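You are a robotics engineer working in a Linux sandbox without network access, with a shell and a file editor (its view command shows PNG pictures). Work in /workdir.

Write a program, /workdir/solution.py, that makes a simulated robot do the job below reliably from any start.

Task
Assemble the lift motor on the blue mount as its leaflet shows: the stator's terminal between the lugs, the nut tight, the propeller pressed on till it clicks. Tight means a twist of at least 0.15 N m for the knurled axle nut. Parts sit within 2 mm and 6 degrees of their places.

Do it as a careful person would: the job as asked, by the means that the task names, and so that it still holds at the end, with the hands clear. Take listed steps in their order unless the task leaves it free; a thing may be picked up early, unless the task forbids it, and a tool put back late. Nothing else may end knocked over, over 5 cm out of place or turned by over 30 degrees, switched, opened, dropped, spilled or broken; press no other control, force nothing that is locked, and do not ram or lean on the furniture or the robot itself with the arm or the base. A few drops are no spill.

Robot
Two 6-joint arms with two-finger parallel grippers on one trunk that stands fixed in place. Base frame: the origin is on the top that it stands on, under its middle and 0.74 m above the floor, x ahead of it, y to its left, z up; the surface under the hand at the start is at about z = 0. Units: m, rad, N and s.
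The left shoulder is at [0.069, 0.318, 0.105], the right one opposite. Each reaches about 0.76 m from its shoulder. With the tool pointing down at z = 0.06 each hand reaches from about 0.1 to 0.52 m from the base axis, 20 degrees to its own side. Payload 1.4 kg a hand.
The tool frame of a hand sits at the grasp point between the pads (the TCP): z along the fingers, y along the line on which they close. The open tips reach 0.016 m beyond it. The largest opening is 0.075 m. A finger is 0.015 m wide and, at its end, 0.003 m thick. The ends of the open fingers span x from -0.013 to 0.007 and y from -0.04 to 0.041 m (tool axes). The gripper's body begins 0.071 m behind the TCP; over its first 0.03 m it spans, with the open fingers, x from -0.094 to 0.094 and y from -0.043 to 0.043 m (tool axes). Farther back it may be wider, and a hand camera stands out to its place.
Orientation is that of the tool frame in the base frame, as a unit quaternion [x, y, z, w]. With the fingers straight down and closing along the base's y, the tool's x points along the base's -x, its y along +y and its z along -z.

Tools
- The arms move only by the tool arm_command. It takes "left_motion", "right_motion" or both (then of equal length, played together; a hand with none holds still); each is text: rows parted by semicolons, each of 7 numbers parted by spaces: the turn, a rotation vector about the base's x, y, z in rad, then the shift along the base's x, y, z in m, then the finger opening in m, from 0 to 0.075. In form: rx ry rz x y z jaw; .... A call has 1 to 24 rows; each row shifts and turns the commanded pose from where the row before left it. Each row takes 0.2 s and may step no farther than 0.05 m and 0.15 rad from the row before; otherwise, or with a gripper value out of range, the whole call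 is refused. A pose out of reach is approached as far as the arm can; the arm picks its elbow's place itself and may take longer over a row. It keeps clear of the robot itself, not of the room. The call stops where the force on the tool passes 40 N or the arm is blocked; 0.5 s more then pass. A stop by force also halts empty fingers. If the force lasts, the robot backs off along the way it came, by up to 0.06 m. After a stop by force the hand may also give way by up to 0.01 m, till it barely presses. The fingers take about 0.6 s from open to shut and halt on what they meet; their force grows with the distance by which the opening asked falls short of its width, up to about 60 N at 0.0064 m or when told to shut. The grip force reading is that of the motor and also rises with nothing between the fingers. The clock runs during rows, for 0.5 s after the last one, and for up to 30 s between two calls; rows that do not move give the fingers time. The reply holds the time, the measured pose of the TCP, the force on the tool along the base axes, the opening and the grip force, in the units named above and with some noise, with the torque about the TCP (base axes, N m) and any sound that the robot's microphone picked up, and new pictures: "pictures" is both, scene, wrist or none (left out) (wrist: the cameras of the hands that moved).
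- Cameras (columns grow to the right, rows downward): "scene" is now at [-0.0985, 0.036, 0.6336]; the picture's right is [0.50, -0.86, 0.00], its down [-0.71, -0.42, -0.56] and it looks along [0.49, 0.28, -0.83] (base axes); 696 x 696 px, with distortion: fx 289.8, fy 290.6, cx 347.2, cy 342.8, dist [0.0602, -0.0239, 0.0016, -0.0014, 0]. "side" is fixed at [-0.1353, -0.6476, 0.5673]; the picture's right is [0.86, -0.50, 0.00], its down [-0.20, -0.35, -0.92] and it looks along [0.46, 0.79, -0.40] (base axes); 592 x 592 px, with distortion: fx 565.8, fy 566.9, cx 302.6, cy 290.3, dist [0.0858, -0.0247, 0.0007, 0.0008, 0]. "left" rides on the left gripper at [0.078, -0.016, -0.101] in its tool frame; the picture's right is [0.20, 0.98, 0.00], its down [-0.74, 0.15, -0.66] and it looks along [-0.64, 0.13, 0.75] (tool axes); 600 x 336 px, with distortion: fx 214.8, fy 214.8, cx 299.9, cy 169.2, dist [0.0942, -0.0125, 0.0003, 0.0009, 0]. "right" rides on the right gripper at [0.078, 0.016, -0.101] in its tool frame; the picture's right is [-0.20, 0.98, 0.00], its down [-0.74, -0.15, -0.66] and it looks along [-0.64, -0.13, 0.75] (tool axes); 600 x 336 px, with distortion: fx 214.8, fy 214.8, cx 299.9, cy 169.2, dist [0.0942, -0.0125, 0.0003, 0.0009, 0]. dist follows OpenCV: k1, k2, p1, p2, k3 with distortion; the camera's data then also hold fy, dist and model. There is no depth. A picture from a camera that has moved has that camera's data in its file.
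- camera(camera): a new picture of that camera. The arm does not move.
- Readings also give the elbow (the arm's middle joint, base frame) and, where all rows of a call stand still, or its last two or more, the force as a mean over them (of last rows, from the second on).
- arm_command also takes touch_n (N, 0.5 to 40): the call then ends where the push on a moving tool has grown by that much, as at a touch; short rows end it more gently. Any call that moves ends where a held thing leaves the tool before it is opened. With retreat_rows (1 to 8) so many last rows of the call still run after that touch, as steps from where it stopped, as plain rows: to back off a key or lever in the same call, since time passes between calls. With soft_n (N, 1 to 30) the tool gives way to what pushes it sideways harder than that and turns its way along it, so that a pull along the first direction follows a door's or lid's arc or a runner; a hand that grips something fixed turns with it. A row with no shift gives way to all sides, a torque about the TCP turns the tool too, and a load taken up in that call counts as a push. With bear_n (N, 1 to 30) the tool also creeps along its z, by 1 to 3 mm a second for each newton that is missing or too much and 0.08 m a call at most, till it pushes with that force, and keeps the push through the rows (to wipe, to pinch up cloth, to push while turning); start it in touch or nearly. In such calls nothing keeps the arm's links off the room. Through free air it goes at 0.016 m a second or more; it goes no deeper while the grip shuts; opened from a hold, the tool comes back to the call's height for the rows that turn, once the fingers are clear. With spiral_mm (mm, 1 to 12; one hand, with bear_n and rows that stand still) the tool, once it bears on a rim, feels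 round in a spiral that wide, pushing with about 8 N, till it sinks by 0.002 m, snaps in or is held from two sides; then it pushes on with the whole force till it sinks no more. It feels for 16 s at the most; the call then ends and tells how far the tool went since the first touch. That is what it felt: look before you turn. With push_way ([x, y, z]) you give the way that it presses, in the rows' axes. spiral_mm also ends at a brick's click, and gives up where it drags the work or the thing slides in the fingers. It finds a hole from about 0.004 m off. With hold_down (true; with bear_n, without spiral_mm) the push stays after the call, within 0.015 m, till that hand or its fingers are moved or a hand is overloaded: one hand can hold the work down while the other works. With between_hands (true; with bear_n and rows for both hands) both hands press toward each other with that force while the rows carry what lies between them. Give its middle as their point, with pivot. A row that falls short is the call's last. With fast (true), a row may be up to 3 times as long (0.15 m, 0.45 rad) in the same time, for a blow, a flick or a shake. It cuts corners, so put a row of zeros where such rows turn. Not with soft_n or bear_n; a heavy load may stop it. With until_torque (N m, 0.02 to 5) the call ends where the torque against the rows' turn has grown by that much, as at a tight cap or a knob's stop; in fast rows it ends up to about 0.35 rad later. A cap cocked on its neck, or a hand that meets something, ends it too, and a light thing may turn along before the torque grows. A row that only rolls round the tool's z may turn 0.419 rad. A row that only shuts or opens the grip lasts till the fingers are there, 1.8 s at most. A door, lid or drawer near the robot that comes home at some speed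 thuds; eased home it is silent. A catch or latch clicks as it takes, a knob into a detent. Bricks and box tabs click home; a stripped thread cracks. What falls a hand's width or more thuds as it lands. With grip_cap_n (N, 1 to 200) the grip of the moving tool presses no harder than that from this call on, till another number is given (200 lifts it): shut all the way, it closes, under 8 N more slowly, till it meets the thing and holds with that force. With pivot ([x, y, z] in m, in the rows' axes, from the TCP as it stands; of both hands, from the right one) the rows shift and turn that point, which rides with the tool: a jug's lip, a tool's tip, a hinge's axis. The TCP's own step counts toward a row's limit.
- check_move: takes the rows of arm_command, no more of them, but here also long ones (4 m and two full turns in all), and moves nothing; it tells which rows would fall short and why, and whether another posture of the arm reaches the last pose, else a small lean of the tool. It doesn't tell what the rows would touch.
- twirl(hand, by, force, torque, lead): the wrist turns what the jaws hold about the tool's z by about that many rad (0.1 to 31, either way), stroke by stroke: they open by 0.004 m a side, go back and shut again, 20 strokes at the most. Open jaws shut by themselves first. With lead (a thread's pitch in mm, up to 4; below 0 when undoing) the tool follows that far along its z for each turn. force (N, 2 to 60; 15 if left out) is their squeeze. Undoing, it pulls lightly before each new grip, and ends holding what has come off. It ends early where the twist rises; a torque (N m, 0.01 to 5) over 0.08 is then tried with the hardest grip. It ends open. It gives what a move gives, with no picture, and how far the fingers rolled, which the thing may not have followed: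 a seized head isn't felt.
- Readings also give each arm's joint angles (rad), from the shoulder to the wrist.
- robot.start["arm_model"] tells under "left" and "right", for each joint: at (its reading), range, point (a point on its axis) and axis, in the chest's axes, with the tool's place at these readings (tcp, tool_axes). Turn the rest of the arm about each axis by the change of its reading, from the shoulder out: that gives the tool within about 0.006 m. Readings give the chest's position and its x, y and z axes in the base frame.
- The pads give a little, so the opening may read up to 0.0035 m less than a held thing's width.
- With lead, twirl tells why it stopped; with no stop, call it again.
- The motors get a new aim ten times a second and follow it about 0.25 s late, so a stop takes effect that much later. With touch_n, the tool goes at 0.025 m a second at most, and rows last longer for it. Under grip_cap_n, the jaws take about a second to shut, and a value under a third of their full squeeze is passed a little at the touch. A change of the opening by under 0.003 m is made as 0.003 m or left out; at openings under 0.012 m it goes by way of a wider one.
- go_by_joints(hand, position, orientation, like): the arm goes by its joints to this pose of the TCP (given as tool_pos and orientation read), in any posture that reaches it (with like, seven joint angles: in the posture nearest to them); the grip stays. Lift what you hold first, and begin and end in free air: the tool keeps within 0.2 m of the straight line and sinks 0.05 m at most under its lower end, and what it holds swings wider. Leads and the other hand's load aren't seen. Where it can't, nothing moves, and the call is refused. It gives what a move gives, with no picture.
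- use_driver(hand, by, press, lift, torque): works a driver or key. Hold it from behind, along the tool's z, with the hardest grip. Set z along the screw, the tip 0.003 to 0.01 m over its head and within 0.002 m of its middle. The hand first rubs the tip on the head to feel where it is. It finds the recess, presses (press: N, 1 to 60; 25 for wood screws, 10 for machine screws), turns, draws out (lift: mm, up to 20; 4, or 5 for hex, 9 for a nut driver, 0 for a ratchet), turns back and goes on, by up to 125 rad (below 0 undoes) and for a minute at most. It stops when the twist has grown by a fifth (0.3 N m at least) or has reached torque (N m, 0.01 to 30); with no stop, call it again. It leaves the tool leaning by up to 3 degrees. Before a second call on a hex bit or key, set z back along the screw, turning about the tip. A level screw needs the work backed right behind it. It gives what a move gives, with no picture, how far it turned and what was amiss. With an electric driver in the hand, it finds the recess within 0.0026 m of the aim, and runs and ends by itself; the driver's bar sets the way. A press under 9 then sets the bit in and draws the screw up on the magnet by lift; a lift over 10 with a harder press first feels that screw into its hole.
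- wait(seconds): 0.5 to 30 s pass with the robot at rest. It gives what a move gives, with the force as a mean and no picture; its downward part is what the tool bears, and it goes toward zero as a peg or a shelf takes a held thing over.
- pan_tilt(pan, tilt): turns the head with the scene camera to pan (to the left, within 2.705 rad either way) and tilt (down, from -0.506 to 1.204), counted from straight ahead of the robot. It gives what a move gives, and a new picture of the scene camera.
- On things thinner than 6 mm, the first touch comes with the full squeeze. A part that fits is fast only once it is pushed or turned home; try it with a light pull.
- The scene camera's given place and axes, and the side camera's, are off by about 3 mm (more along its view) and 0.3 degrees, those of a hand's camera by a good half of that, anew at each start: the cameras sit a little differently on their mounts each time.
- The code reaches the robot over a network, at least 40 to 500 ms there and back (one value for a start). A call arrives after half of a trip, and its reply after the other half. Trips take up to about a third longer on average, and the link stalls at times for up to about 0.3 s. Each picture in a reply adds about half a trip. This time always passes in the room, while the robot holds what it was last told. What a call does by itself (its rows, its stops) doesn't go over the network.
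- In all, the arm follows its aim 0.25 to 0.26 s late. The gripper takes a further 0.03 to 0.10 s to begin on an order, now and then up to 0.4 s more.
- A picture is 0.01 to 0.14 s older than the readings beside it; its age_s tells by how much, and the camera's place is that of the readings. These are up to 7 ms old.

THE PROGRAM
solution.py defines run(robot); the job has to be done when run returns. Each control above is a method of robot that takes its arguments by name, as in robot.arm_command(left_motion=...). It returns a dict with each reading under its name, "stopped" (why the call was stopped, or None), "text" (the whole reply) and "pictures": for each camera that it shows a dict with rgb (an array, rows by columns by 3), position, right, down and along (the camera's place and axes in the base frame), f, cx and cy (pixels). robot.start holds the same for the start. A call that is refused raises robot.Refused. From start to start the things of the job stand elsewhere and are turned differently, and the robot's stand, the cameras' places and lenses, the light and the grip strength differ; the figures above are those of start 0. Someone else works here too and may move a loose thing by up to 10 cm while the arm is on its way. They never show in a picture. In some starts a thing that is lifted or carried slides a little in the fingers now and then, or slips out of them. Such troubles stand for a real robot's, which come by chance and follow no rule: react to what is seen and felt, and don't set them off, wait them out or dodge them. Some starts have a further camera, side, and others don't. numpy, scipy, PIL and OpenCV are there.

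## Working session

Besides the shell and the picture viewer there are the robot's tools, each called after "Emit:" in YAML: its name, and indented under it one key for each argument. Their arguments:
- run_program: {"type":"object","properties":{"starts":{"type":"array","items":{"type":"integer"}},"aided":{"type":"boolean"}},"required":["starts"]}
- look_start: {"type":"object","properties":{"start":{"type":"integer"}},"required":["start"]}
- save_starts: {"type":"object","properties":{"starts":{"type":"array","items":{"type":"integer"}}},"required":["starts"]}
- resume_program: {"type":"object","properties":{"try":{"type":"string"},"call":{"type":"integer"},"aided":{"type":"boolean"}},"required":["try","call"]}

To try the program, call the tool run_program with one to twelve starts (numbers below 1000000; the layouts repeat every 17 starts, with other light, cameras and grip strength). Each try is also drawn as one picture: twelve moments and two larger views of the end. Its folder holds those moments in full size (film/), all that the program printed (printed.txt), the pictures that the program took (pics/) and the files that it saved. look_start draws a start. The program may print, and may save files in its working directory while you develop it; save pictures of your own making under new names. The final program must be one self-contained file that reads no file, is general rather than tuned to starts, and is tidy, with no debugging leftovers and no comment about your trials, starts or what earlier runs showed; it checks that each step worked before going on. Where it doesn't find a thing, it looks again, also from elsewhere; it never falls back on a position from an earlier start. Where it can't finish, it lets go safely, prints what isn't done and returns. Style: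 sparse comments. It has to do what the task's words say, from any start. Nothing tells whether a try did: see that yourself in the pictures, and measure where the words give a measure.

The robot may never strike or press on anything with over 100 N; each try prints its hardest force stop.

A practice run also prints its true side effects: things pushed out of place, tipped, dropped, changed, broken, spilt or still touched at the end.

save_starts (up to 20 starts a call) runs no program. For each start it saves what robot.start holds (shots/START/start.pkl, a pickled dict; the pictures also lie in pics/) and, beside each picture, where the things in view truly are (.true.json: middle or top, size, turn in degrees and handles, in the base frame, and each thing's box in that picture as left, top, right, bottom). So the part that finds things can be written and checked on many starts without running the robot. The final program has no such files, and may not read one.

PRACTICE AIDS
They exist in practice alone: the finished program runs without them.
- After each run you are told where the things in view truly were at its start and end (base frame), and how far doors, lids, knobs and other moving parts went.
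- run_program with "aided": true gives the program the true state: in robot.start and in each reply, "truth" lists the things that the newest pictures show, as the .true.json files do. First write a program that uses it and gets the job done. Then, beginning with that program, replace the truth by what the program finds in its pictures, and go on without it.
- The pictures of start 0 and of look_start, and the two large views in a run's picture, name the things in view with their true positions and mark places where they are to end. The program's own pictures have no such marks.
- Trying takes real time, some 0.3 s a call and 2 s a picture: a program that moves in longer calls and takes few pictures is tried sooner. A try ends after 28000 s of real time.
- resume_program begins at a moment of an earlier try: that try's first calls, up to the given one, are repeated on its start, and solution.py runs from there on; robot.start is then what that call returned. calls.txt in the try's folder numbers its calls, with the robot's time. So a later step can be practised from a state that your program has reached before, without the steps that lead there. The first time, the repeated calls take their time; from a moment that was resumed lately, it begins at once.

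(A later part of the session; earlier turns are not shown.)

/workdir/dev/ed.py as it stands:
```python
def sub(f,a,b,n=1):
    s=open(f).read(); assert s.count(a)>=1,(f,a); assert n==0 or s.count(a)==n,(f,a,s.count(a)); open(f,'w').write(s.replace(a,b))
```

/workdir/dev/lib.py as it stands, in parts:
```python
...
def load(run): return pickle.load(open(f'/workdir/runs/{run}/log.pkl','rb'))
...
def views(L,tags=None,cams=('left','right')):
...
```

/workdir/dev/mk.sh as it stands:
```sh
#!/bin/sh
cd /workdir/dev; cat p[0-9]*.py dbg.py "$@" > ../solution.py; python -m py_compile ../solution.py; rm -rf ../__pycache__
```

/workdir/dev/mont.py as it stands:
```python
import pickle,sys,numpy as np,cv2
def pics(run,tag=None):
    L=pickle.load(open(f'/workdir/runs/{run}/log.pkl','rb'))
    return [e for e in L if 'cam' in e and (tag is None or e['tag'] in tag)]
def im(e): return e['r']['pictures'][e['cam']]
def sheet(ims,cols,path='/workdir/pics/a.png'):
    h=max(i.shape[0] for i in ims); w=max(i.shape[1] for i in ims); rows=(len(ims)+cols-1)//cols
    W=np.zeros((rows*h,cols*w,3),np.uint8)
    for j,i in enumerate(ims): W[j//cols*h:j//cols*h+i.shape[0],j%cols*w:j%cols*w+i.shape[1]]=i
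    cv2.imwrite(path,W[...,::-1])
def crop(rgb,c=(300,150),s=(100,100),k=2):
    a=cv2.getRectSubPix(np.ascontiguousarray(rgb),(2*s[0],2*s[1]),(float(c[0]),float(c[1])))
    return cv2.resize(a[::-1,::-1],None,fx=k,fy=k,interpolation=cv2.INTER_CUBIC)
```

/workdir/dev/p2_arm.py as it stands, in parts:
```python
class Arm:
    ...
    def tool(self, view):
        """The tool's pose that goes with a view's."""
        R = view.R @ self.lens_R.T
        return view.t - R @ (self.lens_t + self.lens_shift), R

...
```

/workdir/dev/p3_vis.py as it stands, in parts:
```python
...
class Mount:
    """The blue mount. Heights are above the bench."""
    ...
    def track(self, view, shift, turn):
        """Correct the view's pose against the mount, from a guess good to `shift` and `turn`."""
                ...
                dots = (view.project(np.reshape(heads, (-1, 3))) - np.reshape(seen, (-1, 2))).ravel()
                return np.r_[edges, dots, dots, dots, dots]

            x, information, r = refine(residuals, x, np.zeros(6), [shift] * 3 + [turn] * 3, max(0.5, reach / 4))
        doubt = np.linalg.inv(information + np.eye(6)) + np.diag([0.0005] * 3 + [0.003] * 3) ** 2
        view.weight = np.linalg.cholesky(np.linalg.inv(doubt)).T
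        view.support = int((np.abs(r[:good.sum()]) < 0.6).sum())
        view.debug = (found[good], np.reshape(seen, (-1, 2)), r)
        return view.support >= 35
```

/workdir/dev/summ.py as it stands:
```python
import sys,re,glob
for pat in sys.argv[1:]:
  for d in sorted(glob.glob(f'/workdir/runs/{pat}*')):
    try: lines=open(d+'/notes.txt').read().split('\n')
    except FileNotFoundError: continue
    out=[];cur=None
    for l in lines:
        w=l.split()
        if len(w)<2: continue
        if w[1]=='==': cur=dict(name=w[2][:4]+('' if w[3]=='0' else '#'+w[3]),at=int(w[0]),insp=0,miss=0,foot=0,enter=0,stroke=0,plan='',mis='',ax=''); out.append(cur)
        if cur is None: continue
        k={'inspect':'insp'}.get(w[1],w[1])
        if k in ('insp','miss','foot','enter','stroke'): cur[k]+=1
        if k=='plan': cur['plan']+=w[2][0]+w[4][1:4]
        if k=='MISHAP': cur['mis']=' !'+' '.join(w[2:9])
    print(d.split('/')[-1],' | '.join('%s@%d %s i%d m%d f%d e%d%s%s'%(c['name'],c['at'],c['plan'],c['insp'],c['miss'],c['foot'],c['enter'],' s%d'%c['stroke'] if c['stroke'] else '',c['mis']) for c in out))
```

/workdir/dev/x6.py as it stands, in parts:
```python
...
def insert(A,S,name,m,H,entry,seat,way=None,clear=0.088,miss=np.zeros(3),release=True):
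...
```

View /workdir/pics/a.png

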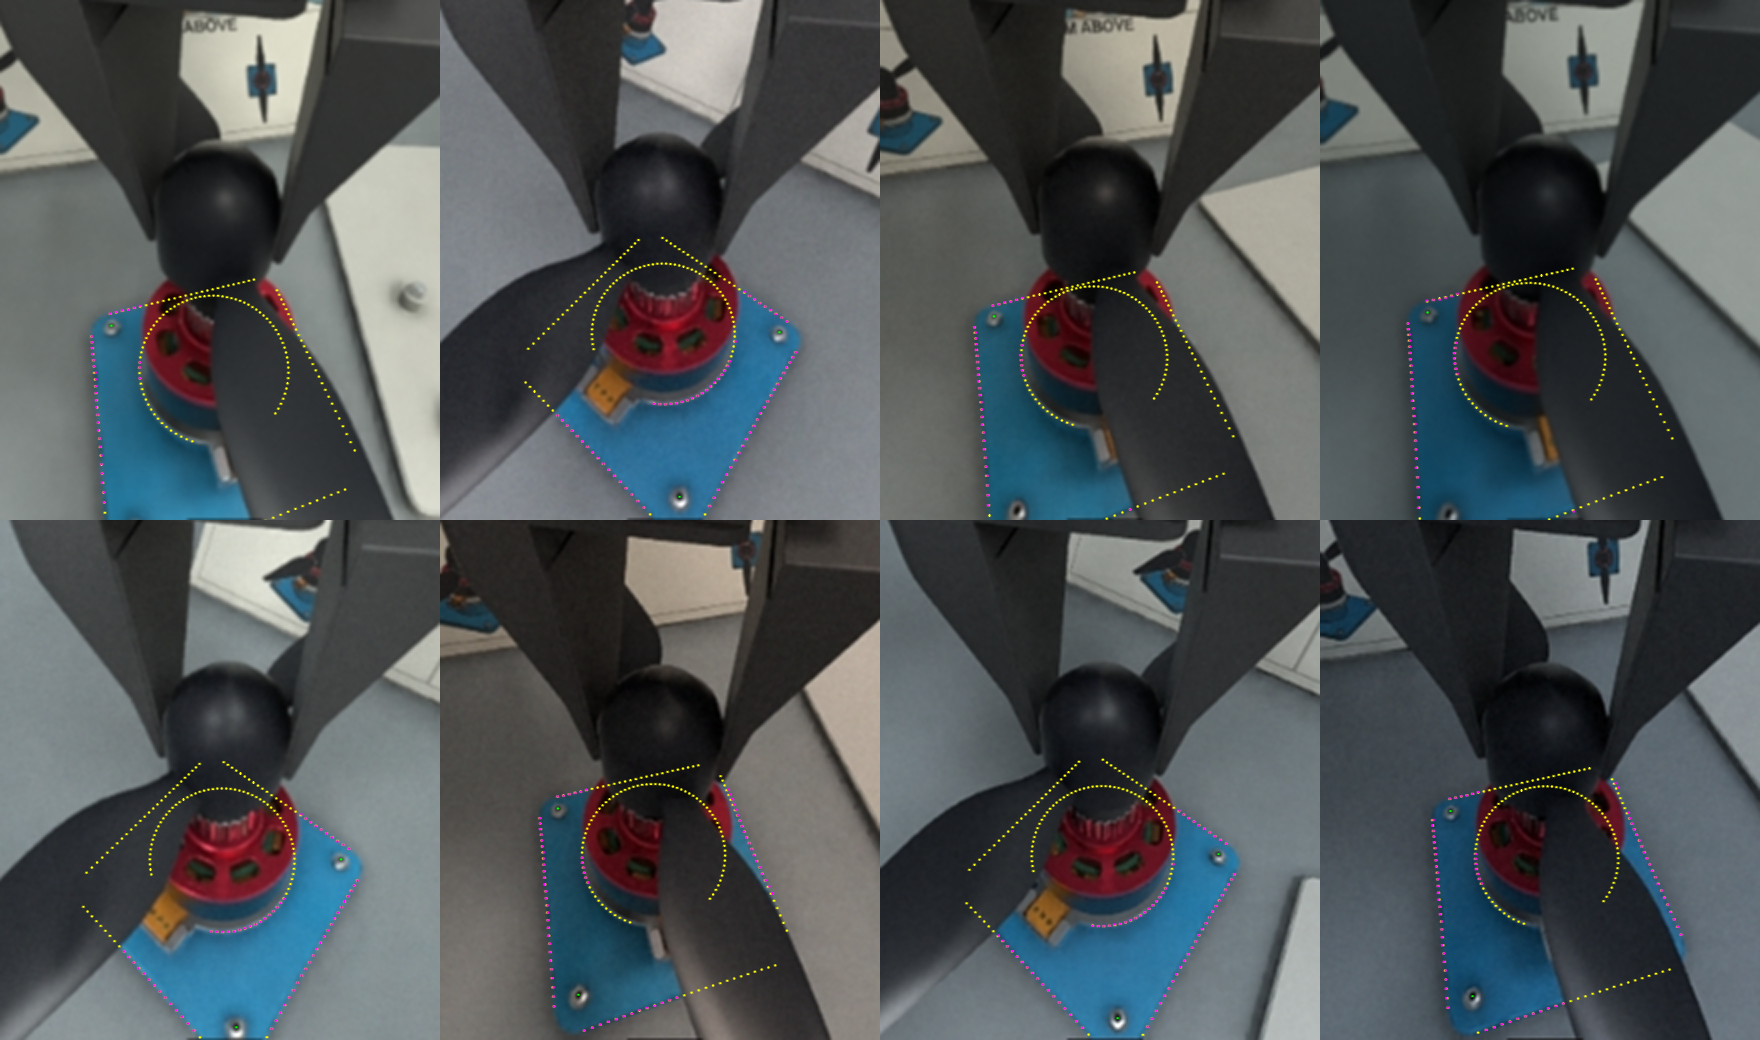

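```bash
cd /workdir; cat > /tmp/m2.py <<'E'
import sys,glob; sys.path.insert(0,'/workdir/dev')
from lib import *
for run in ('021_start30','021_start31','021_start32','021_start17','021_start21','021_start25','021_start33','019_start23'):
    L=load(run); arms,V=views(L,tags=('propeller:',))
    V=[v for v in V if 'gauge' in v.tag]
    bell=[t for t in V[0].e['r']['truth'] if 'rotor bell' in t['name']][0]['centre']
    print(run,bell)
    for k,v in enumerate(V):
        v.A.errors,v.A.lens_shift=v.e['cal']
        M=Mount(*v.e['mount']); ok=M.track(v,0.004,0.015)
        p,R=v.A.tool(v); top,axis=v.e['held']; c=p+R@(top-axis*0.02)-M.centre
        T=[t for t in v.e['r']['truth'] if 'spinner' in t['name'] and 'leaf' not in t['name']][0]
        print('   ',v.i,v.support,len(v.debug[1]),(c-(np.array(T['centre'])-np.r_[bell[:2],0]))*1000)
E
python /tmp/m2.py
```

```text
021_start30 [0.317, 0.0, 0.051]
    388 31 1 [-0.971 -0.676  0.715]
    391 34 1 [-0.917 -0.303  1.081]
    417 34 1 [-0.5   -0.873  0.061]
    419 51 2 [-1.664 -0.114  0.747]
    421 40 1 [-1.337 -0.372  0.448]
    424 55 3 [-0.331 -0.287  1.518]
021_start31 [0.366, 0.049, 0.051]
    400 31 1 [-1.115 -1.372  1.68 ]
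    403 38 1 [-2.397 -1.731  2.347]
    405 36 1 [-3.138 -0.708  3.064]
    407 39 1 [-2.458 -1.437  2.509]
    411 62 2 [-2.284 -1.67   1.613]
021_start32 [0.366, 0.05, 0.051]
    418 33 1 [-1.618 -0.998  1.177]
    421 34 1 [-0.737 -0.042  0.867]
    445 35 1 [-1.63   0.028  1.387]
    447 42 1 [-1.35  -0.386  0.505]
    451 59 3 [-2.028 -0.14   1.444]
021_start17 [0.317, 0.35, 0.051]
    405 69 2 [-0.696 -1.194  1.759]
    407 73 2 [-0.772 -0.353  1.265]
    409 68 2 [-0.489 -0.47   1.116]
    411 69 2 [-0.866 -0.299  1.171]
    414 73 2 [-1.106 -0.541  1.298]
021_start21 [0.366, 0.05, 0.051]
    423 38 1 [-2.519  0.102  0.05 ]
    425 51 2 [-2.228 -0.111  0.536]
    427 47 2 [-1.657 -0.646  0.392]
    431 67 3 [-2.035 -0.764  1.873]
021_start25 [0.366, 0.049, 0.051]
    382 36 1 [-1.442 -1.35   0.857]
    384 43 1 [-1.965 -1.085  0.723]
    387 63 3 [-1.3   -1.486  1.518]
021_start33 [0.267, 0.4, 0.051]
    364 63 2 [-0.355 -0.667  1.071]
    366 64 2 [-0.75  -0.312  1.168]
    368 65 2 [-0.666 -0.076  1.779]
    371 69 2 [-1.083 -0.     1.344]
019_start23 [0.366, 0.049, 0.051]
    388 65 2 [-1.129 -1.079  0.377]
    390 65 3 [-2.282 -1.75   1.083]
    392 65 2 [-1.28  -1.437  1.437]
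    394 66 3 [-1.316 -1.069  1.737]
    398 66 3 [-1.501 -1.678  1.153]
```

```bash
cd /workdir/dev; python - <<'E'
from ed import sub
sub('p3_vis.py',"return view.support >= 35","return view.support >= (27 if heads else 35)")
E
./mk.sh
```

```text
(no output)
```

Emit:
run_program:
  starts: [55,56,57,58,59,60,61,62,63,64,65,66]
  aided: true

```text
start 55: the program ran to its end; ended at 668 s after 428 calls; force stops 0; side effects: none; picture: runs/027_start55/film.png
truly, at the start (base frame, m): ball bearing middle [0.259, -0.103, 0.022], turned 95.0 degrees; ball bearing middle [0.318, -0.097, 0.022], turned 95.0 degrees; brass bearing spacer middle [0.264, -0.158, 0.023], turned 95.0 degrees; copper-wound stator middle [0.359, -0.187, 0.019], turned 96.0 degrees; rotor bell middle [0.493, -0.141, 0.019], turned -3.0 degrees; knurled axle nut middle [0.42, -0.163, 0.018], turned 6.0 degrees; spinner propeller middle [0.427, 0.141, 0.02], turned -151.0 degrees; red motor arm middle [0.374, -0.37, 0.039], turned 90.0 degrees; white motor arm middle [0.43, -0.37, 0.039], turned 90.0 degrees; white motor arm middle [0.318, -0.37, 0.039], turned 90.0 degrees; arm board middle [0.397, -0.37, 0.009], turned -90.0 degrees; top plate middle [0.512, -0.37, 0.023], turned 0.0 degrees; red motor arm middle [0.262, -0.37, 0.039], turned 90.0 degrees; motor parts board middle [0.352, -0.139, 0.012], turned -85.0 degrees; lift motor leaflet middle [0.64, 0.038, 0.133], turned -90.0 degrees; quadcopter hub plate middle [0.375, -0.67, 0.024], turned -90.0 degrees
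truly, at the end (base frame, m): ball bearing middle [0.367, 0.05, 0.055], turned 101.0 degrees; ball bearing middle [0.367, 0.05, 0.038], turned 104.0 degrees; brass bearing spacer middle [0.367, 0.05, 0.047], turned 113.0 degrees; copper-wound stator middle [0.359, 0.05, 0.041], turned -90.0 degrees; rotor bell middle [0.367, 0.051, 0.051], turned 47.0 degrees; knurled axle nut middle [0.367, 0.05, 0.069], turned 59.0 degrees; spinner propeller middle [0.367, 0.051, 0.079], turned -91.0 degrees; white motor arm middle [0.318, -0.37, 0.039], turned 90.0 degrees; red motor arm middle [0.262, -0.37, 0.039], turned 90.0 degrees; red motor arm middle [0.374, -0.37, 0.039], turned 90.0 degrees; arm board middle [0.397, -0.37, 0.009], turned -90.0 degrees; white motor arm middle [0.43, -0.37, 0.039], turned 90.0 degrees; top plate middle [0.512, -0.37, 0.023], turned 0.0 degrees; motor parts board middle [0.353, -0.14, 0.012], turned -85.0 degrees; quadcopter hub plate middle [0.375, -0.67, 0.024], turned -90.0 degrees; red signal plug middle [-0.088, 0.311, 0.007], turned 0.0 degrees
The lift motor is assembled.
calls 427 clock [663.6] []

start 56: the program ran to its end; ended at 608 s after 370 calls; force stops 0; side effects: none; picture: runs/027_start56/film.png
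truly, at the start (base frame, m): ball bearing middle [0.13, 0.178, 0.022], turned 75.0 degrees; ball bearing middle [0.188, 0.163, 0.022], turned 75.0 degrees; brass bearing spacer middle [0.116, 0.125, 0.023], turned 75.0 degrees; copper-wound stator middle [0.174, 0.083, 0.019], turned 160.0 degrees; rotor bell middle [0.322, 0.175, 0.019], turned 40.0 degrees; knurled axle nut middle [0.301, 0.056, 0.018], turned -24.0 degrees; spinner propeller middle [0.269, 0.403, 0.02], turned -119.0 degrees; lift motor leaflet middle [0.527, 0.217, 0.133], turned -91.0 degrees; quadcopter leaflet middle [0.546, -0.42, 0.133], turned -90.0 degrees; top plate middle [0.412, -0.12, 0.023], turned 0.0 degrees; quadcopter hub plate middle [0.275, -0.42, 0.024], turned -90.0 degrees; white motor arm middle [0.33, -0.12, 0.039], turned 90.0 degrees; arm board middle [0.297, -0.12, 0.009], turned -90.0 degrees; red motor arm middle [0.274, -0.12, 0.039], turned 90.0 degrees; white motor arm middle [0.218, -0.12, 0.039], turned 90.0 degrees; motor parts board middle [0.205, 0.111, 0.012], turned -105.0 degrees
truly, at the end (base frame, m): ball bearing middle [0.267, 0.3, 0.038], turned 120.0 degrees; brass bearing spacer middle [0.267, 0.3, 0.047], turned -177.0 degrees; copper-wound stator middle [0.259, 0.3, 0.041], turned -91.0 degrees; rotor bell middle [0.266, 0.3, 0.051], turned 134.0 degrees; knurled axle nut middle [0.267, 0.3, 0.069], turned 22.0 degrees; spinner propeller middle [0.266, 0.3, 0.079], turned -90.0 degrees; quadcopter hub plate middle [0.275, -0.42, 0.024], turned -90.0 degrees; quadcopter leaflet middle [0.546, -0.42, 0.133], turned -90.0 degrees; arm board middle [0.297, -0.12, 0.009], turned -90.0 degrees; flight controller middle [0.362, -0.665, 0.016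], turned -90.0 degrees; white motor arm middle [0.33, -0.12, 0.039], turned 90.0 degrees; red motor arm middle [0.274, -0.12, 0.039], turned 90.0 degrees; clip-in battery middle [0.422, -0.662, 0.021], turned -90.0 degrees; white motor arm middle [0.218, -0.12, 0.039], turned 90.0 degrees; top plate middle [0.412, -0.12, 0.023], turned 0.0 degrees; red motor arm middle [0.162, -0.12, 0.039], turned 90.0 degrees
The lift motor is assembled.
calls 369 clock [605.0] []

start 57: the program ran to its end; ended at 642 s after 407 calls; force stops 0; side effects: none; picture: runs/027_start57/film.png
truly, at the start (base frame, m): ball bearing middle [0.307, -0.091, 0.022], turned 84.0 degrees; ball bearing middle [0.367, -0.098, 0.022], turned 84.0 degrees; brass bearing spacer middle [0.302, -0.146, 0.023], turned 84.0 degrees; copper-wound stator middle [0.376, -0.176, 0.019], turned -96.0 degrees; rotor bell middle [0.263, -0.204, 0.02], turned 118.0 degrees; knurled axle nut middle [0.472, -0.199, 0.018], turned 84.0 degrees; spinner propeller middle [0.337, 0.224, 0.02], turned -55.0 degrees; red motor arm middle [0.374, -0.37, 0.039], turned 90.0 degrees; white motor arm middle [0.43, -0.37, 0.039], turned 90.0 degrees; white motor arm middle [0.318, -0.37, 0.039], turned 90.0 degrees; arm board middle [0.397, -0.37, 0.009], turned -90.0 degrees; top plate middle [0.512, -0.37, 0.023], turned 0.0 degrees; red motor arm middle [0.262, -0.37, 0.039], turned 90.0 degrees; motor parts board middle [0.392, -0.146, 0.012], turned -96.0 degrees; lift motor leaflet middle [0.643, 0.025, 0.133], turned -89.0 degrees; quadcopter hub plate middle [0.375, -0.67, 0.024], turned -90.0 degrees
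truly, at the end (base frame, m): ball bearing middle [0.367, 0.05, 0.055], turned 94.0 degrees; ball bearing middle [0.367, 0.05, 0.038], turned 93.0 degrees; brass bearing spacer middle [0.367, 0.05, 0.047], turned 100.0 degrees; copper-wound stator middle [0.359, 0.05, 0.041], turned -90.0 degrees; rotor bell middle [0.367, 0.05, 0.051], turned 106.0 degrees; knurled axle nut middle [0.367, 0.05, 0.069], turned 130.0 degrees; spinner propeller middle [0.367, 0.05, 0.079], turned -92.0 degrees; white motor arm middle [0.318, -0.37, 0.039], turned 90.0 degrees; red motor arm middle [0.262, -0.37, 0.039], turned 90.0 degrees; red motor arm middle [0.374, -0.37, 0.039], turned 90.0 degrees; arm board middle [0.397, -0.37, 0.009], turned -90.0 degrees; white motor arm middle [0.43, -0.37, 0.039], turned 90.0 degrees; top plate middle [0.512, -0.37, 0.023], turned 0.0 degrees; motor parts board middle [0.393, -0.146, 0.012], turned -96.0 degrees; quadcopter hub plate middle [0.375, -0.67, 0.024], turned -90.0 degrees; red signal plug middle [-0.088, 0.311, 0.007], turned 0.0 degrees
The lift motor is assembled.
calls 405 clock [636.8] []

start 58: the program ran to its end; ended at 648 s after 436 calls; force stops 0; side effects: none; picture: runs/027_start58/film.png
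truly, at the start (base frame, m): ball bearing middle [0.192, 0.167, 0.022], turned 85.0 degrees; ball bearing middle [0.252, 0.162, 0.022], turned 85.0 degrees; brass bearing spacer middle [0.188, 0.112, 0.023], turned 85.0 degrees; copper-wound stator middle [0.263, 0.084, 0.019], turned -95.0 degrees; rotor bell middle [0.324, 0.237, 0.018], turned 147.0 degrees; knurled axle nut middle [0.375, 0.052, 0.018], turned 105.0 degrees; spinner propeller middle [0.225, 0.443, 0.02], turned -6.0 degrees; lift motor leaflet middle [0.565, 0.244, 0.133], turned -98.0 degrees; quadcopter hub plate middle [0.325, -0.42, 0.024], turned -90.0 degrees; white motor arm middle [0.38, -0.12, 0.039], turned 90.0 degrees; arm board middle [0.347, -0.12, 0.009], turned -90.0 degrees; top plate middle [0.462, -0.12, 0.023], turned 0.0 degrees; red motor arm middle [0.324, -0.12, 0.039], turned 90.0 degrees; quadcopter leaflet middle [0.596, -0.42, 0.133], turned -90.0 degrees; white motor arm middle [0.268, -0.12, 0.039], turned 90.0 degrees; motor parts board middle [0.278, 0.115, 0.012], turned -95.0 degrees
truly, at the end (base frame, m): ball bearing middle [0.317, 0.3, 0.055], turned 90.0 degrees; ball bearing middle [0.317, 0.3, 0.038], turned 120.0 degrees; brass bearing spacer middle [0.317, 0.3, 0.047], turned 140.0 degrees; copper-wound stator middle [0.309, 0.3, 0.041], turned -90.0 degrees; rotor bell middle [0.316, 0.3, 0.051], turned -120.0 degrees; knurled axle nut middle [0.317, 0.3, 0.069], turned -168.0 degrees; spinner propeller middle [0.316, 0.3, 0.079], turned -93.0 degrees; quadcopter hub plate middle [0.325, -0.42, 0.024], turned -90.0 degrees; quadcopter leaflet middle [0.596, -0.42, 0.133], turned -90.0 degrees; arm board middle [0.347, -0.12, 0.009], turned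 -90.0 degrees; red motor arm middle [0.324, -0.12, 0.039], turned 90.0 degrees; white motor arm middle [0.268, -0.12, 0.039], turned 90.0 degrees; white motor arm middle [0.38, -0.12, 0.039], turned 90.0 degrees; red motor arm middle [0.212, -0.12, 0.039], turned 90.0 degrees; flight controller middle [0.412, -0.665, 0.016], turned -90.0 degrees; top plate middle [0.462, -0.12, 0.023], turned 0.0 degrees
The lift motor is assembled.
calls 435 clock [644.0] ["   ! 101 arm_command ['stopped in row 1 (left hand): the held thing left the tool; the com", '101 MISHAP it slipped out of the fingers']

start 59: the program ran to its end; ended at 746 s after 413 calls; force stops 0; side effects: none; picture: runs/027_start59/film.png
truly, at the start (base frame, m): ball bearing middle [0.301, -0.105, 0.022], turned 104.0 degrees; ball bearing middle [0.359, -0.091, 0.022], turned 104.0 degrees; brass bearing spacer middle [0.314, -0.159, 0.023], turned 104.0 degrees; copper-wound stator middle [0.394, -0.161, 0.019], turned -76.0 degrees; rotor bell middle [0.212, -0.003, 0.014], turned 10.0 degrees; knurled axle nut middle [0.492, -0.149, 0.018], turned 104.0 degrees; spinner propeller middle [0.319, 0.183, 0.02], turned 132.0 degrees; red motor arm middle [0.374, -0.37, 0.039], turned 90.0 degrees; white motor arm middle [0.43, -0.37, 0.039], turned 90.0 degrees; white motor arm middle [0.318, -0.37, 0.039], turned 90.0 degrees; arm board middle [0.397, -0.37, 0.009], turned -90.0 degrees; top plate middle [0.512, -0.37, 0.023], turned 0.0 degrees; red motor arm middle [0.262, -0.37, 0.039], turned 90.0 degrees; motor parts board middle [0.399, -0.127, 0.012], turned -76.0 degrees; lift motor leaflet middle [0.646, 0.05, 0.133], turned -90.0 degrees; quadcopter hub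 plate middle [0.375, -0.67, 0.024], turned -90.0 degrees
truly, at the end (base frame, m): ball bearing middle [0.367, 0.05, 0.038], turned 102.0 degrees; ball bearing middle [0.367, 0.05, 0.055], turned 118.0 degrees; brass bearing spacer middle [0.367, 0.05, 0.047], turned 121.0 degrees; copper-wound stator middle [0.359, 0.05, 0.041], turned -90.0 degrees; rotor bell middle [0.366, 0.05, 0.051], turned -5.0 degrees; knurled axle nut middle [0.367, 0.05, 0.069], turned 80.0 degrees; spinner propeller middle [0.366, 0.05, 0.079], turned 87.0 degrees; white motor arm middle [0.318, -0.37, 0.039], turned 90.0 degrees; red motor arm middle [0.262, -0.37, 0.039], turned 90.0 degrees; red motor arm middle [0.374, -0.37, 0.039], turned 90.0 degrees; arm board middle [0.397, -0.37, 0.009], turned -90.0 degrees; white motor arm middle [0.43, -0.37, 0.039], turned 90.0 degrees; top plate middle [0.512, -0.37, 0.023], turned 0.0 degrees; quadcopter hub plate middle [0.375, -0.67, 0.024], turned -90.0 degrees; motor parts board middle [0.399, -0.127, 0.012], turned -76.0 degrees; red signal plug middle [-0.088, 0.311, 0.007], turned 0.0 degrees
The lift motor is assembled.
calls 412 clock [740.9] []

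start 60: the program ran to its end; ended at 672 s after 415 calls; force stops 0; side effects: none; picture: runs/027_start60/film.png
truly, at the start (base frame, m): ball bearing middle [0.123, 0.118, 0.022], turned 98.0 degrees; ball bearing middle [0.183, 0.126, 0.022], turned 98.0 degrees; brass bearing spacer middle [0.13, 0.064, 0.023], turned 98.0 degrees; copper-wound stator middle [0.21, 0.052, 0.019], turned -82.0 degrees; rotor bell middle [0.14, -0.012, 0.02], turned -81.0 degrees; knurled axle nut middle [0.308, 0.052, 0.018], turned 98.0 degrees; spinner propeller middle [0.282, 0.323, 0.021], turned -74.0 degrees; lift motor leaflet middle [0.544, 0.234, 0.133], turned -90.0 degrees; top plate middle [0.412, -0.17, 0.023], turned 0.0 degrees; white motor arm middle [0.33, -0.17, 0.039], turned 90.0 degrees; arm board middle [0.297, -0.17, 0.009], turned -90.0 degrees; red motor arm middle [0.274, -0.17, 0.039], turned 90.0 degrees; quadcopter leaflet middle [0.546, -0.47, 0.133], turned -90.0 degrees; white motor arm middle [0.218, -0.17, 0.039], turned 90.0 degrees; quadcopter hub plate middle [0.275, -0.47, 0.024], turned -90.0 degrees; red motor arm middle [0.162, -0.17, 0.039], turned 90.0 degrees
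truly, at the end (base frame, m): ball bearing middle [0.267, 0.25, 0.055], turned 155.0 degrees; ball bearing middle [0.267, 0.25, 0.038], turned 140.0 degrees; brass bearing spacer middle [0.267, 0.25, 0.047], turned 153.0 degrees; copper-wound stator middle [0.259, 0.25, 0.041], turned -90.0 degrees; rotor bell middle [0.266, 0.25, 0.051], turned -20.0 degrees; knurled axle nut middle [0.267, 0.25, 0.069], turned 144.0 degrees; spinner propeller middle [0.266, 0.25, 0.079], turned -90.0 degrees; quadcopter hub plate middle [0.275, -0.47, 0.024], turned -90.0 degrees; quadcopter leaflet middle [0.546, -0.47, 0.133], turned -90.0 degrees; white motor arm middle [0.33, -0.171, 0.039], turned 90.0 degrees; arm board middle [0.297, -0.171, 0.009], turned -90.0 degrees; red motor arm middle [0.274, -0.171, 0.039], turned 90.0 degrees; white motor arm middle [0.218, -0.171, 0.039], turned 90.0 degrees; top plate middle [0.412, -0.171, 0.023], turned 0.0 degrees; red motor arm middle [0.162, -0.17, 0.039], turned 90.0 degrees; flight controller middle [0.362, -0.715, 0.016], turned -90.0 degrees
The lift motor is assembled.
calls 414 clock [668.5] ["   ! 126 arm_command ['stopped in row 1 (left hand): the held thing left the tool; the com", '126 MISHAP it slipped out of the fingers']

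start 61: the program ran to its end; ended at 705 s after 449 calls; force stops 0; side effects: none; picture: runs/027_start61/film.png
truly, at the start (base frame, m): ball bearing middle [0.314, -0.105, 0.022], turned 91.0 degrees; ball bearing middle [0.374, -0.105, 0.022], turned 91.0 degrees; brass bearing spacer middle [0.314, -0.16, 0.023], turned 91.0 degrees; copper-wound stator middle [0.392, -0.182, 0.019], turned -89.0 degrees; rotor bell middle [0.101, -0.023, 0.014], turned 128.0 degrees; knurled axle nut middle [0.483, -0.158, 0.018], turned 80.0 degrees; spinner propeller middle [0.367, 0.176, 0.02], turned -15.0 degrees; red motor arm middle [0.374, -0.37, 0.039], turned 90.0 degrees; white motor arm middle [0.43, -0.37, 0.039], turned 90.0 degrees; white motor arm middle [0.318, -0.37, 0.039], turned 90.0 degrees; arm board middle [0.397, -0.37, 0.009], turned -90.0 degrees; top plate middle [0.512, -0.37, 0.023], turned 0.0 degrees; red motor arm middle [0.262, -0.37, 0.039], turned 90.0 degrees; motor parts board middle [0.404, -0.15, 0.012], turned -89.0 degrees; lift motor leaflet middle [0.646, 0.05, 0.133], turned -90.0 degrees; quadcopter hub plate middle [0.375, -0.67, 0.024], turned -90.0 degrees
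truly, at the end (base frame, m): ball bearing middle [0.367, 0.05, 0.055], turned 102.0 degrees; ball bearing middle [0.367, 0.05, 0.038], turned 111.0 degrees; brass bearing spacer middle [0.367, 0.05, 0.047], turned 118.0 degrees; copper-wound stator middle [0.359, 0.05, 0.041], turned -90.0 degrees; rotor bell middle [0.367, 0.051, 0.051], turned 26.0 degrees; knurled axle nut middle [0.367, 0.05, 0.069], turned 54.0 degrees; spinner propeller middle [0.367, 0.051, 0.079], turned -93.0 degrees; white motor arm middle [0.318, -0.37, 0.039], turned 90.0 degrees; red motor arm middle [0.262, -0.37, 0.039], turned 90.0 degrees; red motor arm middle [0.374, -0.37, 0.039], turned 90.0 degrees; arm board middle [0.397, -0.37, 0.009], turned -90.0 degrees; white motor arm middle [0.43, -0.37, 0.039], turned 90.0 degrees; top plate middle [0.512, -0.37, 0.023], turned 0.0 degrees; motor parts board middle [0.404, -0.15, 0.012], turned -89.0 degrees; quadcopter hub plate middle [0.375, -0.67, 0.024], turned -90.0 degrees; red signal plug middle [-0.088, 0.311, 0.007], turned 0.0 degrees
The lift motor is assembled.
calls 448 clock [700.3] []

start 62: the program ran to its end; ended at 956 s after 475 calls; force stops 0; side effects: none; picture: runs/027_start62/film.png
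truly, at the start (base frame, m): ball bearing middle [0.199, 0.206, 0.022], turned 95.0 degrees; ball bearing middle [0.259, 0.211, 0.022], turned 95.0 degrees; brass bearing spacer middle [0.204, 0.151, 0.023], turned 95.0 degrees; copper-wound stator middle [0.282, 0.136, 0.019], turned -85.0 degrees; rotor bell middle [0.185, 0.086, 0.021], turned -152.0 degrees; knurled axle nut middle [0.38, 0.154, 0.018], turned -167.0 degrees; spinner propeller middle [0.26, 0.468, 0.02], turned 131.0 degrees; lift motor leaflet middle [0.542, 0.33, 0.133], turned -92.0 degrees; quadcopter leaflet middle [0.546, -0.37, 0.133], turned -90.0 degrees; quadcopter hub plate middle [0.275, -0.37, 0.024], turned -90.0 degrees; motor parts board middle [0.293, 0.169, 0.012], turned -85.0 degrees; top plate middle [0.412, -0.07, 0.023], turned 0.0 degrees; white motor arm middle [0.33, -0.07, 0.039], turned 90.0 degrees; arm board middle [0.297, -0.07, 0.009], turned -90.0 degrees; red motor arm middle [0.274, -0.07, 0.039], turned 90.0 degrees; white motor arm middle [0.218, -0.07, 0.039], turned 90.0 degrees
truly, at the end (base frame, m): ball bearing middle [0.267, 0.35, 0.055], turned 90.0 degrees; ball bearing middle [0.267, 0.35, 0.038], turned 132.0 degrees; brass bearing spacer middle [0.267, 0.35, 0.047], turned 157.0 degrees; copper-wound stator middle [0.259, 0.35, 0.041], turned -91.0 degrees; rotor bell middle [0.267, 0.35, 0.051], turned -158.0 degrees; knurled axle nut middle [0.267, 0.35, 0.069], turned 116.0 degrees; spinner propeller middle [0.267, 0.35, 0.079], turned 89.0 degrees; quadcopter hub plate middle [0.275, -0.37, 0.024], turned -90.0 degrees; quadcopter leaflet middle [0.546, -0.37, 0.133], turned -90.0 degrees; flight controller middle [0.362, -0.615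, 0.016], turned -90.0 degrees; clip-in battery middle [0.422, -0.612, 0.021], turned -90.0 degrees; orange push-on propeller middle [0.307, -0.675, 0.022], turned 0.0 degrees; green push-on propeller middle [0.257, -0.675, 0.022], turned 0.0 degrees; gold thumb nut middle [0.362, -0.677, 0.019], turned 90.0 degrees; propeller board middle [0.297, -0.675, 0.014], turned -90.0 degrees; nose camera middle [0.427, -0.671, 0.023], turned -90.0 degrees
The lift motor is assembled.
calls 474 clock [951.5] ["174 MISHAP the fingers don't get round it", "   ! 226 arm_command ['stopped in row 5 (left hand): the held thing left the tool; the com", '226 MISHAP it slipped out of the fingers']

start 63: the program ran to its end; ended at 768 s after 402 calls; force stops 0; side effects: none; picture: runs/027_start63/film.png
truly, at the start (base frame, m): ball bearing middle [0.202, -0.022, 0.022], turned 66.0 degrees; ball bearing middle [0.257, -0.046, 0.022], turned 66.0 degrees; brass bearing spacer middle [0.18, -0.072, 0.023], turned 66.0 degrees; copper-wound stator middle [0.27, -0.152, 0.019], turned -171.0 degrees; rotor bell middle [0.386, -0.065, 0.021], turned 3.0 degrees; knurled axle nut middle [0.352, -0.159, 0.018], turned -110.0 degrees; spinner propeller middle [0.372, 0.173, 0.02], turned 160.0 degrees; red motor arm middle [0.374, -0.37, 0.039], turned 90.0 degrees; white motor arm middle [0.43, -0.37, 0.039], turned 90.0 degrees; white motor arm middle [0.318, -0.37, 0.039], turned 90.0 degrees; arm board middle [0.397, -0.37, 0.009], turned -90.0 degrees; top plate middle [0.512, -0.37, 0.023], turned 0.0 degrees; red motor arm middle [0.262, -0.37, 0.039], turned 90.0 degrees; motor parts board middle [0.266, -0.099, 0.012], turned -114.0 degrees;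 lift motor leaflet middle [0.63, -0.032, 0.133], turned -87.0 degrees; quadcopter hub plate middle [0.375, -0.67, 0.024], turned -90.0 degrees
truly, at the end (base frame, m): ball bearing middle [0.367, 0.05, 0.055], turned 45.0 degrees; ball bearing middle [0.367, 0.05, 0.038], turned 62.0 degrees; brass bearing spacer middle [0.367, 0.05, 0.047], turned 52.0 degrees; copper-wound stator middle [0.359, 0.05, 0.041], turned -90.0 degrees; rotor bell middle [0.367, 0.05, 0.051], turned 15.0 degrees; knurled axle nut middle [0.367, 0.05, 0.069], turned -82.0 degrees; spinner propeller middle [0.367, 0.05, 0.079], turned 86.0 degrees; white motor arm middle [0.318, -0.37, 0.039], turned 90.0 degrees; red motor arm middle [0.262, -0.37, 0.039], turned 90.0 degrees; red motor arm middle [0.374, -0.37, 0.039], turned 90.0 degrees; arm board middle [0.397, -0.37, 0.009], turned -90.0 degrees; white motor arm middle [0.43, -0.37, 0.039], turned 90.0 degrees; top plate middle [0.512, -0.37, 0.023], turned 0.0 degrees; quadcopter hub plate middle [0.375, -0.67, 0.024], turned -90.0 degrees; motor parts board middle [0.266, -0.099, 0.012], turned -114.0 degrees; red signal plug middle [-0.088, 0.311, 0.007], turned 0.0 degrees
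The lift motor is assembled.
calls 400 clock [760.6] []

start 64: the program ran to its end; ended at 821 s after 427 calls; force stops 0; side effects: none; picture: runs/027_start64/film.png
truly, at the start (base frame, m): ball bearing middle [0.273, -0.097, 0.022], turned 72.0 degrees; ball bearing middle [0.33, -0.115, 0.022], turned 72.0 degrees; brass bearing spacer middle [0.256, -0.15, 0.023], turned 72.0 degrees; copper-wound stator middle [0.354, -0.213, 0.019], turned 151.0 degrees; rotor bell middle [0.101, -0.148, 0.014], turned 122.0 degrees; knurled axle nut middle [0.412, -0.236, 0.018], turned 72.0 degrees; spinner propeller middle [0.263, 0.176, 0.02], turned 82.0 degrees; white motor arm middle [0.38, -0.42, 0.039], turned 90.0 degrees; red motor arm middle [0.324, -0.42, 0.039], turned 90.0 degrees; top plate middle [0.462, -0.42, 0.023], turned 0.0 degrees; motor parts board middle [0.345, -0.167, 0.012], turned -108.0 degrees; arm board middle [0.347, -0.42, 0.009], turned -90.0 degrees; white motor arm middle [0.268, -0.42, 0.039], turned 90.0 degrees; red motor arm middle [0.212, -0.42, 0.039], turned 90.0 degrees; lift motor leaflet middle [0.596, 0.0, 0.133], turned -90.0 degrees; quadcopter hub plate middle [0.325, -0.72, 0.024], turned -90.0 degrees
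truly, at the end (base frame, m): ball bearing middle [0.317, 0.0, 0.055], turned 82.0 degrees; ball bearing middle [0.317, 0.0, 0.038], turned 90.0 degrees; brass bearing spacer middle [0.317, 0.0, 0.047], turned 85.0 degrees; copper-wound stator middle [0.309, 0.0, 0.041], turned -90.0 degrees; rotor bell middle [0.317, 0.001, 0.051], turned 143.0 degrees; knurled axle nut middle [0.317, 0.0, 0.069], turned 40.0 degrees; spinner propeller middle [0.317, 0.001, 0.079], turned 86.0 degrees; red motor arm middle [0.324, -0.42, 0.039], turned 90.0 degrees; white motor arm middle [0.268, -0.42, 0.039], turned 90.0 degrees; white motor arm middle [0.38, -0.42, 0.039], turned 90.0 degrees; arm board middle [0.347, -0.42, 0.009], turned -90.0 degrees; red motor arm middle [0.212, -0.42, 0.039], turned 90.0 degrees; top plate middle [0.462, -0.42, 0.023], turned 0.0 degrees; motor parts board middle [0.345, -0.168, 0.012], turned -108.0 degrees; quadcopter hub plate middle [0.325, -0.72, 0.024], turned -90.0 degrees; quadcopter leaflet middle [0.596, -0.72, 0.133], turned -90.0 degrees
The lift motor is assembled.
calls 426 clock [815.0] []

start 65: the program ran to its end; ended at 729 s after 488 calls; force stops 0; side effects: none; picture: runs/027_start65/film.png
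truly, at the start (base frame, m): ball bearing middle [0.182, -0.076, 0.022], turned 92.0 degrees; ball bearing middle [0.242, -0.074, 0.022], turned 92.0 degrees; brass bearing spacer middle [0.184, -0.131, 0.023], turned 92.0 degrees; copper-wound stator middle [0.262, -0.15, 0.019], turned -88.0 degrees; rotor bell middle [0.509, -0.137, 0.014], turned -65.0 degrees; knurled axle nut middle [0.348, -0.116, 0.018], turned 61.0 degrees; spinner propeller middle [0.322, 0.2, 0.02], turned 120.0 degrees; red motor arm middle [0.374, -0.37, 0.039], turned 90.0 degrees; white motor arm middle [0.43, -0.37, 0.039], turned 90.0 degrees; white motor arm middle [0.318, -0.37, 0.039], turned 90.0 degrees; arm board middle [0.397, -0.37, 0.009], turned -90.0 degrees; top plate middle [0.512, -0.37, 0.023], turned 0.0 degrees; red motor arm middle [0.262, -0.37, 0.039], turned 90.0 degrees; motor parts board middle [0.273, -0.118, 0.012], turned -88.0 degrees; lift motor leaflet middle [0.647, 0.163, 0.133], turned -91.0 degrees; quadcopter hub plate middle [0.375, -0.67, 0.024], turned -90.0 degrees
truly, at the end (base frame, m): ball bearing middle [0.367, 0.05, 0.055], turned 78.0 degrees; ball bearing middle [0.367, 0.05, 0.038], turned 89.0 degrees; brass bearing spacer middle [0.367, 0.05, 0.047], turned 54.0 degrees; copper-wound stator middle [0.359, 0.05, 0.041], turned -91.0 degrees; rotor bell middle [0.366, 0.05, 0.051], turned -12.0 degrees; knurled axle nut middle [0.367, 0.05, 0.069], turned 99.0 degrees; spinner propeller middle [0.366, 0.05, 0.079], turned 88.0 degrees; white motor arm middle [0.318, -0.37, 0.039], turned 90.0 degrees; red motor arm middle [0.262, -0.37, 0.039], turned 90.0 degrees; red motor arm middle [0.374, -0.37, 0.039], turned 90.0 degrees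; arm board middle [0.397, -0.37, 0.009], turned -90.0 degrees; white motor arm middle [0.43, -0.37, 0.039], turned 90.0 degrees; top plate middle [0.512, -0.37, 0.023], turned 0.0 degrees; motor parts board middle [0.273, -0.118, 0.012], turned -88.0 degrees; quadcopter hub plate middle [0.375, -0.67, 0.024], turned -90.0 degrees; red signal plug middle [-0.088, 0.311, 0.007], turned 0.0 degrees
The lift motor is assembled.
calls 487 clock [724.8] ["246 MISHAP it isn't in sight", "257 MISHAP it isn't where it was", "268 MISHAP it isn't where it was"]

start 66: the program ran to its end; ended at 691 s after 391 calls; force stops 0; side effects: none; picture: runs/027_start66/film.png
truly, at the start (base frame, m): ball bearing middle [0.291, -0.095, 0.022], turned 95.0 degrees; ball bearing middle [0.351, -0.09, 0.022], turned 95.0 degrees; brass bearing spacer middle [0.296, -0.15, 0.023], turned 95.0 degrees; copper-wound stator middle [0.375, -0.165, 0.019], turned -85.0 degrees; rotor bell middle [0.115, -0.103, 0.014], turned -39.0 degrees; knurled axle nut middle [0.479, -0.149, 0.018], turned 161.0 degrees; spinner propeller middle [0.315, 0.205, 0.02], turned -110.0 degrees; red motor arm middle [0.374, -0.37, 0.039], turned 90.0 degrees; white motor arm middle [0.43, -0.37, 0.039], turned 90.0 degrees; white motor arm middle [0.318, -0.37, 0.039], turned 90.0 degrees; arm board middle [0.397, -0.37, 0.009], turned -90.0 degrees; top plate middle [0.512, -0.37, 0.023], turned 0.0 degrees; red motor arm middle [0.262, -0.37, 0.039], turned 90.0 degrees; motor parts board middle [0.385, -0.132, 0.012], turned -85.0 degrees; lift motor leaflet middle [0.637, 0.019, 0.133], turned -89.0 degrees; quadcopter hub plate middle [0.375, -0.67, 0.024], turned -90.0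 degrees
truly, at the end (base frame, m): ball bearing middle [0.367, 0.05, 0.055], turned 103.0 degrees; ball bearing middle [0.367, 0.05, 0.038], turned 110.0 degrees; brass bearing spacer middle [0.367, 0.05, 0.047], turned 113.0 degrees; copper-wound stator middle [0.359, 0.05, 0.041], turned -90.0 degrees; rotor bell middle [0.367, 0.051, 0.051], turned -98.0 degrees; knurled axle nut middle [0.367, 0.05, 0.069], turned 132.0 degrees; spinner propeller middle [0.367, 0.051, 0.079], turned -93.0 degrees; white motor arm middle [0.318, -0.37, 0.039], turned 90.0 degrees; red motor arm middle [0.262, -0.37, 0.039], turned 90.0 degrees; red motor arm middle [0.374, -0.37, 0.039], turned 90.0 degrees; arm board middle [0.397, -0.37, 0.009], turned -90.0 degrees; white motor arm middle [0.43, -0.37, 0.039], turned 90.0 degrees; top plate middle [0.512, -0.37, 0.023], turned 0.0 degrees; motor parts board middle [0.385, -0.133, 0.012], turned -85.0 degrees; quadcopter hub plate middle [0.375, -0.67, 0.024], turned -90.0 degrees; red signal plug middle [-0.088, 0.311, 0.007], turned 0.0 degrees
The lift motor is assembled.
calls 390 clock [685.9] []
```

```bash
cd /workdir; python dev/summ.py 027; sed -n '/== stator 0/,/== bell 0/p' runs/027_start62/notes.txt | grep -vE "held|foot|enter" | cut -c1-150 | head -60; sed -n '/== bell 0/,/== nut 0/p' runs/027_start65/notes.txt | grep -vE "held|foot|enter" | cut -c1-150 | head -60
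```

```text
027_start55 bear@19 r.25 i1 m4 f3 e3 | spac@49 r.25 i1 m3 f6 e6 | bear@85 r.25 i1 m2 f15 e10 | stat@140 r.25 i2 m2 f6 e1 | bell@173 r.35 i1 m2 f7 e3 | nut@208 r.25 i1 m30 f7 e5 s19 | prop@391 l.15 i1 m4 f5 e2
027_start56 bear@10 l.03 i1 m2 f4 e3 | spac@38 l.03 i1 m4 f8 e5 | bear@79 l.03 i1 m2 f4 e2 | stat@106 l.03 i1 m2 f7 e2 | bell@136 l.03 i1 m2 f7 e2 | nut@167 l.03 i1 m28 f7 e4 s18 | prop@338 l.03 i1 m2 f4 e2
027_start57 bear@19 r.25 i1 m3 f4 e4 | spac@50 r.25 i1 m2 f8 e5 | bear@88 r.25 i1 m2 f4 e2 | stat@115 r.15 i1 m2 f8 e1 | bell@147 r.25 i1 m2 f6 e1 | nut@176 r.25 i1 m33 f9 e4 s19 | prop@372 l.03 i1 m3 f5 e1
027_start58 bear@14 l.03 i1 m2 f5 e2 | spac@43 l.03 i1 m3 f9 e5 | bear@84 l.03 i1 m4 f0 e0 !it slipped out of the fingers | bear#1@101 l.03 i1 m6 f5 e3 | stat@149 l.03 i1 m2 f8 e2 | bell@181 l.03 i1 m2 f8 e2 | nut@214 l.03 i1 m29 f6 e4 s18 | prop@389 l.03 i1 m2 f9 e2
027_start59 bear@19 r.25 i1 m5 f9 e4 | spac@63 r.25 i1 m2 f11 e6 | bear@107 r.25 i1 m3 f3 e2 | stat@134 r.15 i1 m3 f7 e1 | bell@167 r.25 i1 m2 f6 e2 | nut@196 r.25 i1 m35 f5 e4 s18 | prop@382 l.15 i1 m3 f4 e2
027_start60 bear@10 l.03 i1 m2 f3 e2 | spac@35 l.03 i1 m4 f12 e9 | bear@87 l.03 i1 m2 f4 e2 | stat@114 l.03 i1 m2 f0 e0 !it slipped out of the fingers | stat#1@126 l.03 i1 m2 f5 e2 | bell@174 l.03 i1 m2 f6 e2 | nut@203 l.03 i1 m26 f7 e5 s19 | prop@377 l.03 i1 m3 f6 e2
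027_start61 bear@19 r.25 i1 m4 f5 e3 | spac@53 r.25 i1 m4 f14 e10 | bear@110 r.25 i1 m5 f8 e8 | stat@156 r.25 i1 m4 f6 e3 | bell@191 r.47 i1 m3 f8 e3 | nut@227 r.25 i1 m29 f9 e5 s18 | prop@411 l.03 i1 m2 f7 e2
027_start62 bear@12 l.03 i1 m2 f5 e2 | spac@41 l.03 i1 m6 f15 e9 | bear@103 l.03 i1 m3 f3 e2 | stat@130 l.03 i1 m4 f6 e2 | bell@162 l.03 i1 m4 f0 e0 !the fingers don't get round it | bell#1@174 l.03 i1 m4 f6 e2 | nut@208 l.03 i1 m3 f0 e0 !it slipped out of the fingers | nut#1@226 l.03 i1 m28 f8 e6 s19 | prop@439 l.03 i1 m4 f4 e2
027_start63 bear@19 r.25 i1 m3 f3 e1 | spac@45 r.25 i1 m3 f8 e7 | bear@86 r.25 i1 m2 f4 e2 | stat@113 r.15 i1 m3 f6 e1 | bell@142 r.25 i1 m4 f5 e3 | nut@174 r.25 i1 m34 f8 e5 s19 | prop@368 l.03 i1 m3 f4 e1
027_start64 bear@19 r.03 i1 m2 f5 e2 | spac@49 r.03 i1 m4 f8 e6 | bear@91 r.03 i1 m2 f4 e2 | stat@118 r.03 i1 m2 f7 e2 | bell@150 r.03 i1 m2 f4 e2 | nut@175 r.03 i1 m37 f10 e5 s20 | prop@393 l.15 i1 m3 f5 e2
027_start65 bear@19 r.15 i1 m3 f4 e1 | spac@47 r.25 i1 m3 f16 e9 | bear@105 r.15 i1 m2 f15 e6 | stat@157 r.15 i1 m2 f9 e2 | bell@191 r.15 i1 m2 f7 e2 | nut@224  i1 m0 f0 e0 !it isn't in sight | nut#1@246 r.25 i1 m0 f0 e0 !it isn't where it was | nut#2@257 r.25 i1 m0 f0 e0 !it isn't where it was | nut#3@268 r.35 i1 m30 f7 e4 s18 | prop@457 l.15 i1 m3 f4 e2
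027_start66 bear@19 r.25 i1 m4 f6 e2 | spac@54 r.25 i1 m2 f7 e5 | bear@89 r.25 i1 m2 f4 e3 | stat@117 r.15 i1 m2 f8 e2 | bell@151 r.25 i1 m2 f7 e2 | nut@183 r.25 i1 m27 f6 e5 s18 | prop@356 l.15 i1 m4 f4 e3
130 == stator 0
133 inspect 0.675 0.943 [287.3 142.1 30.4] [-997.1 -75.5 -0.3] T(282 136 z8-30 t0 y-86.0)
133 plan left 0.279 0.030 0.683 -0.255
136 measure 0.858 [288.5 143.3 32.2] [-0.5 1.8] [-996.2 -87.2 -0.3] T(282 136 z8-30 t0 y-86.0)
136  miss [-0.0 3.1 1.4]
138 measure 0.821 [288.0 143.9 32.7] [-1.6 2.2] [-996.3 -86.3 -1.4] T(282 136 z8-30 t0 y-86.0)
138  miss [1.0 0.1 1.7]
140 measure 0.736 [289.1 143.3 32.0] [-1.2 2.1] [-996.2 -87.4 -1.0] T(282 136 z8-30 t0 y-86.0)
140  miss [1.8 -0.3 -0.4]
142 measure 0.802 [289.0 143.5 32.2] [-1.5 2.5] [-996.2 -86.6 -1.3] T(282 136 z8-30 t0 y-86.0)
142  miss [0.5 -0.1 0.2]
143 grip 0.049
162 axle 0.991 [0.1 -0.1 52.8] [-1000.0 4.2 0.2] T(259 350 z30-52 t0 y-91.0)
162 axle 0.991 [0.0 -0.1 52.9] [-1000.0 4.1 0.5] T(259 350 z30-52 t0 y-91.0)
162 axle 0.132 [0.1 0.0 75.4] [-988.1 -153.5 0.9] T(259 350 z30-52 t0 y-91.0)
162 == bell 0
191 == bell 0
196 inspect 0.919 1.000 [505.4 -140.4 20.9] None T(509 -137 z0-28 t0 y-65.0)
196 plan right 1.359 0.150 -0.400 0.000
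199 measure 0.927 [503.6 -138.4 22.6] [10.0 -0.1] None T(509 -137 z0-28 t0 y-65.0)
199  miss [-0.2 0.6 3.3]
201 measure 0.833 [503.3 -137.6 24.2] [-2.6 -1.1] None T(509 -137 z0-28 t0 y-65.0)
201  miss [0.2 0.6 -0.7]
202 grip 0.057
220  lower [0.2 0.9 35.9] [4.4 5.8 2.1]
224 axle 0.793 [-0.0 0.2 63.0] None T(366 50 z36-65 t0 y-12.0)
224 axle 0.793 [-0.0 0.2 63.2] None T(366 50 z36-65 t0 y-12.0)
224 axle 0.042 [0.0 0.0 88.3] None T(366 50 z36-65 t0 y-12.0)
224 == nut 0
```

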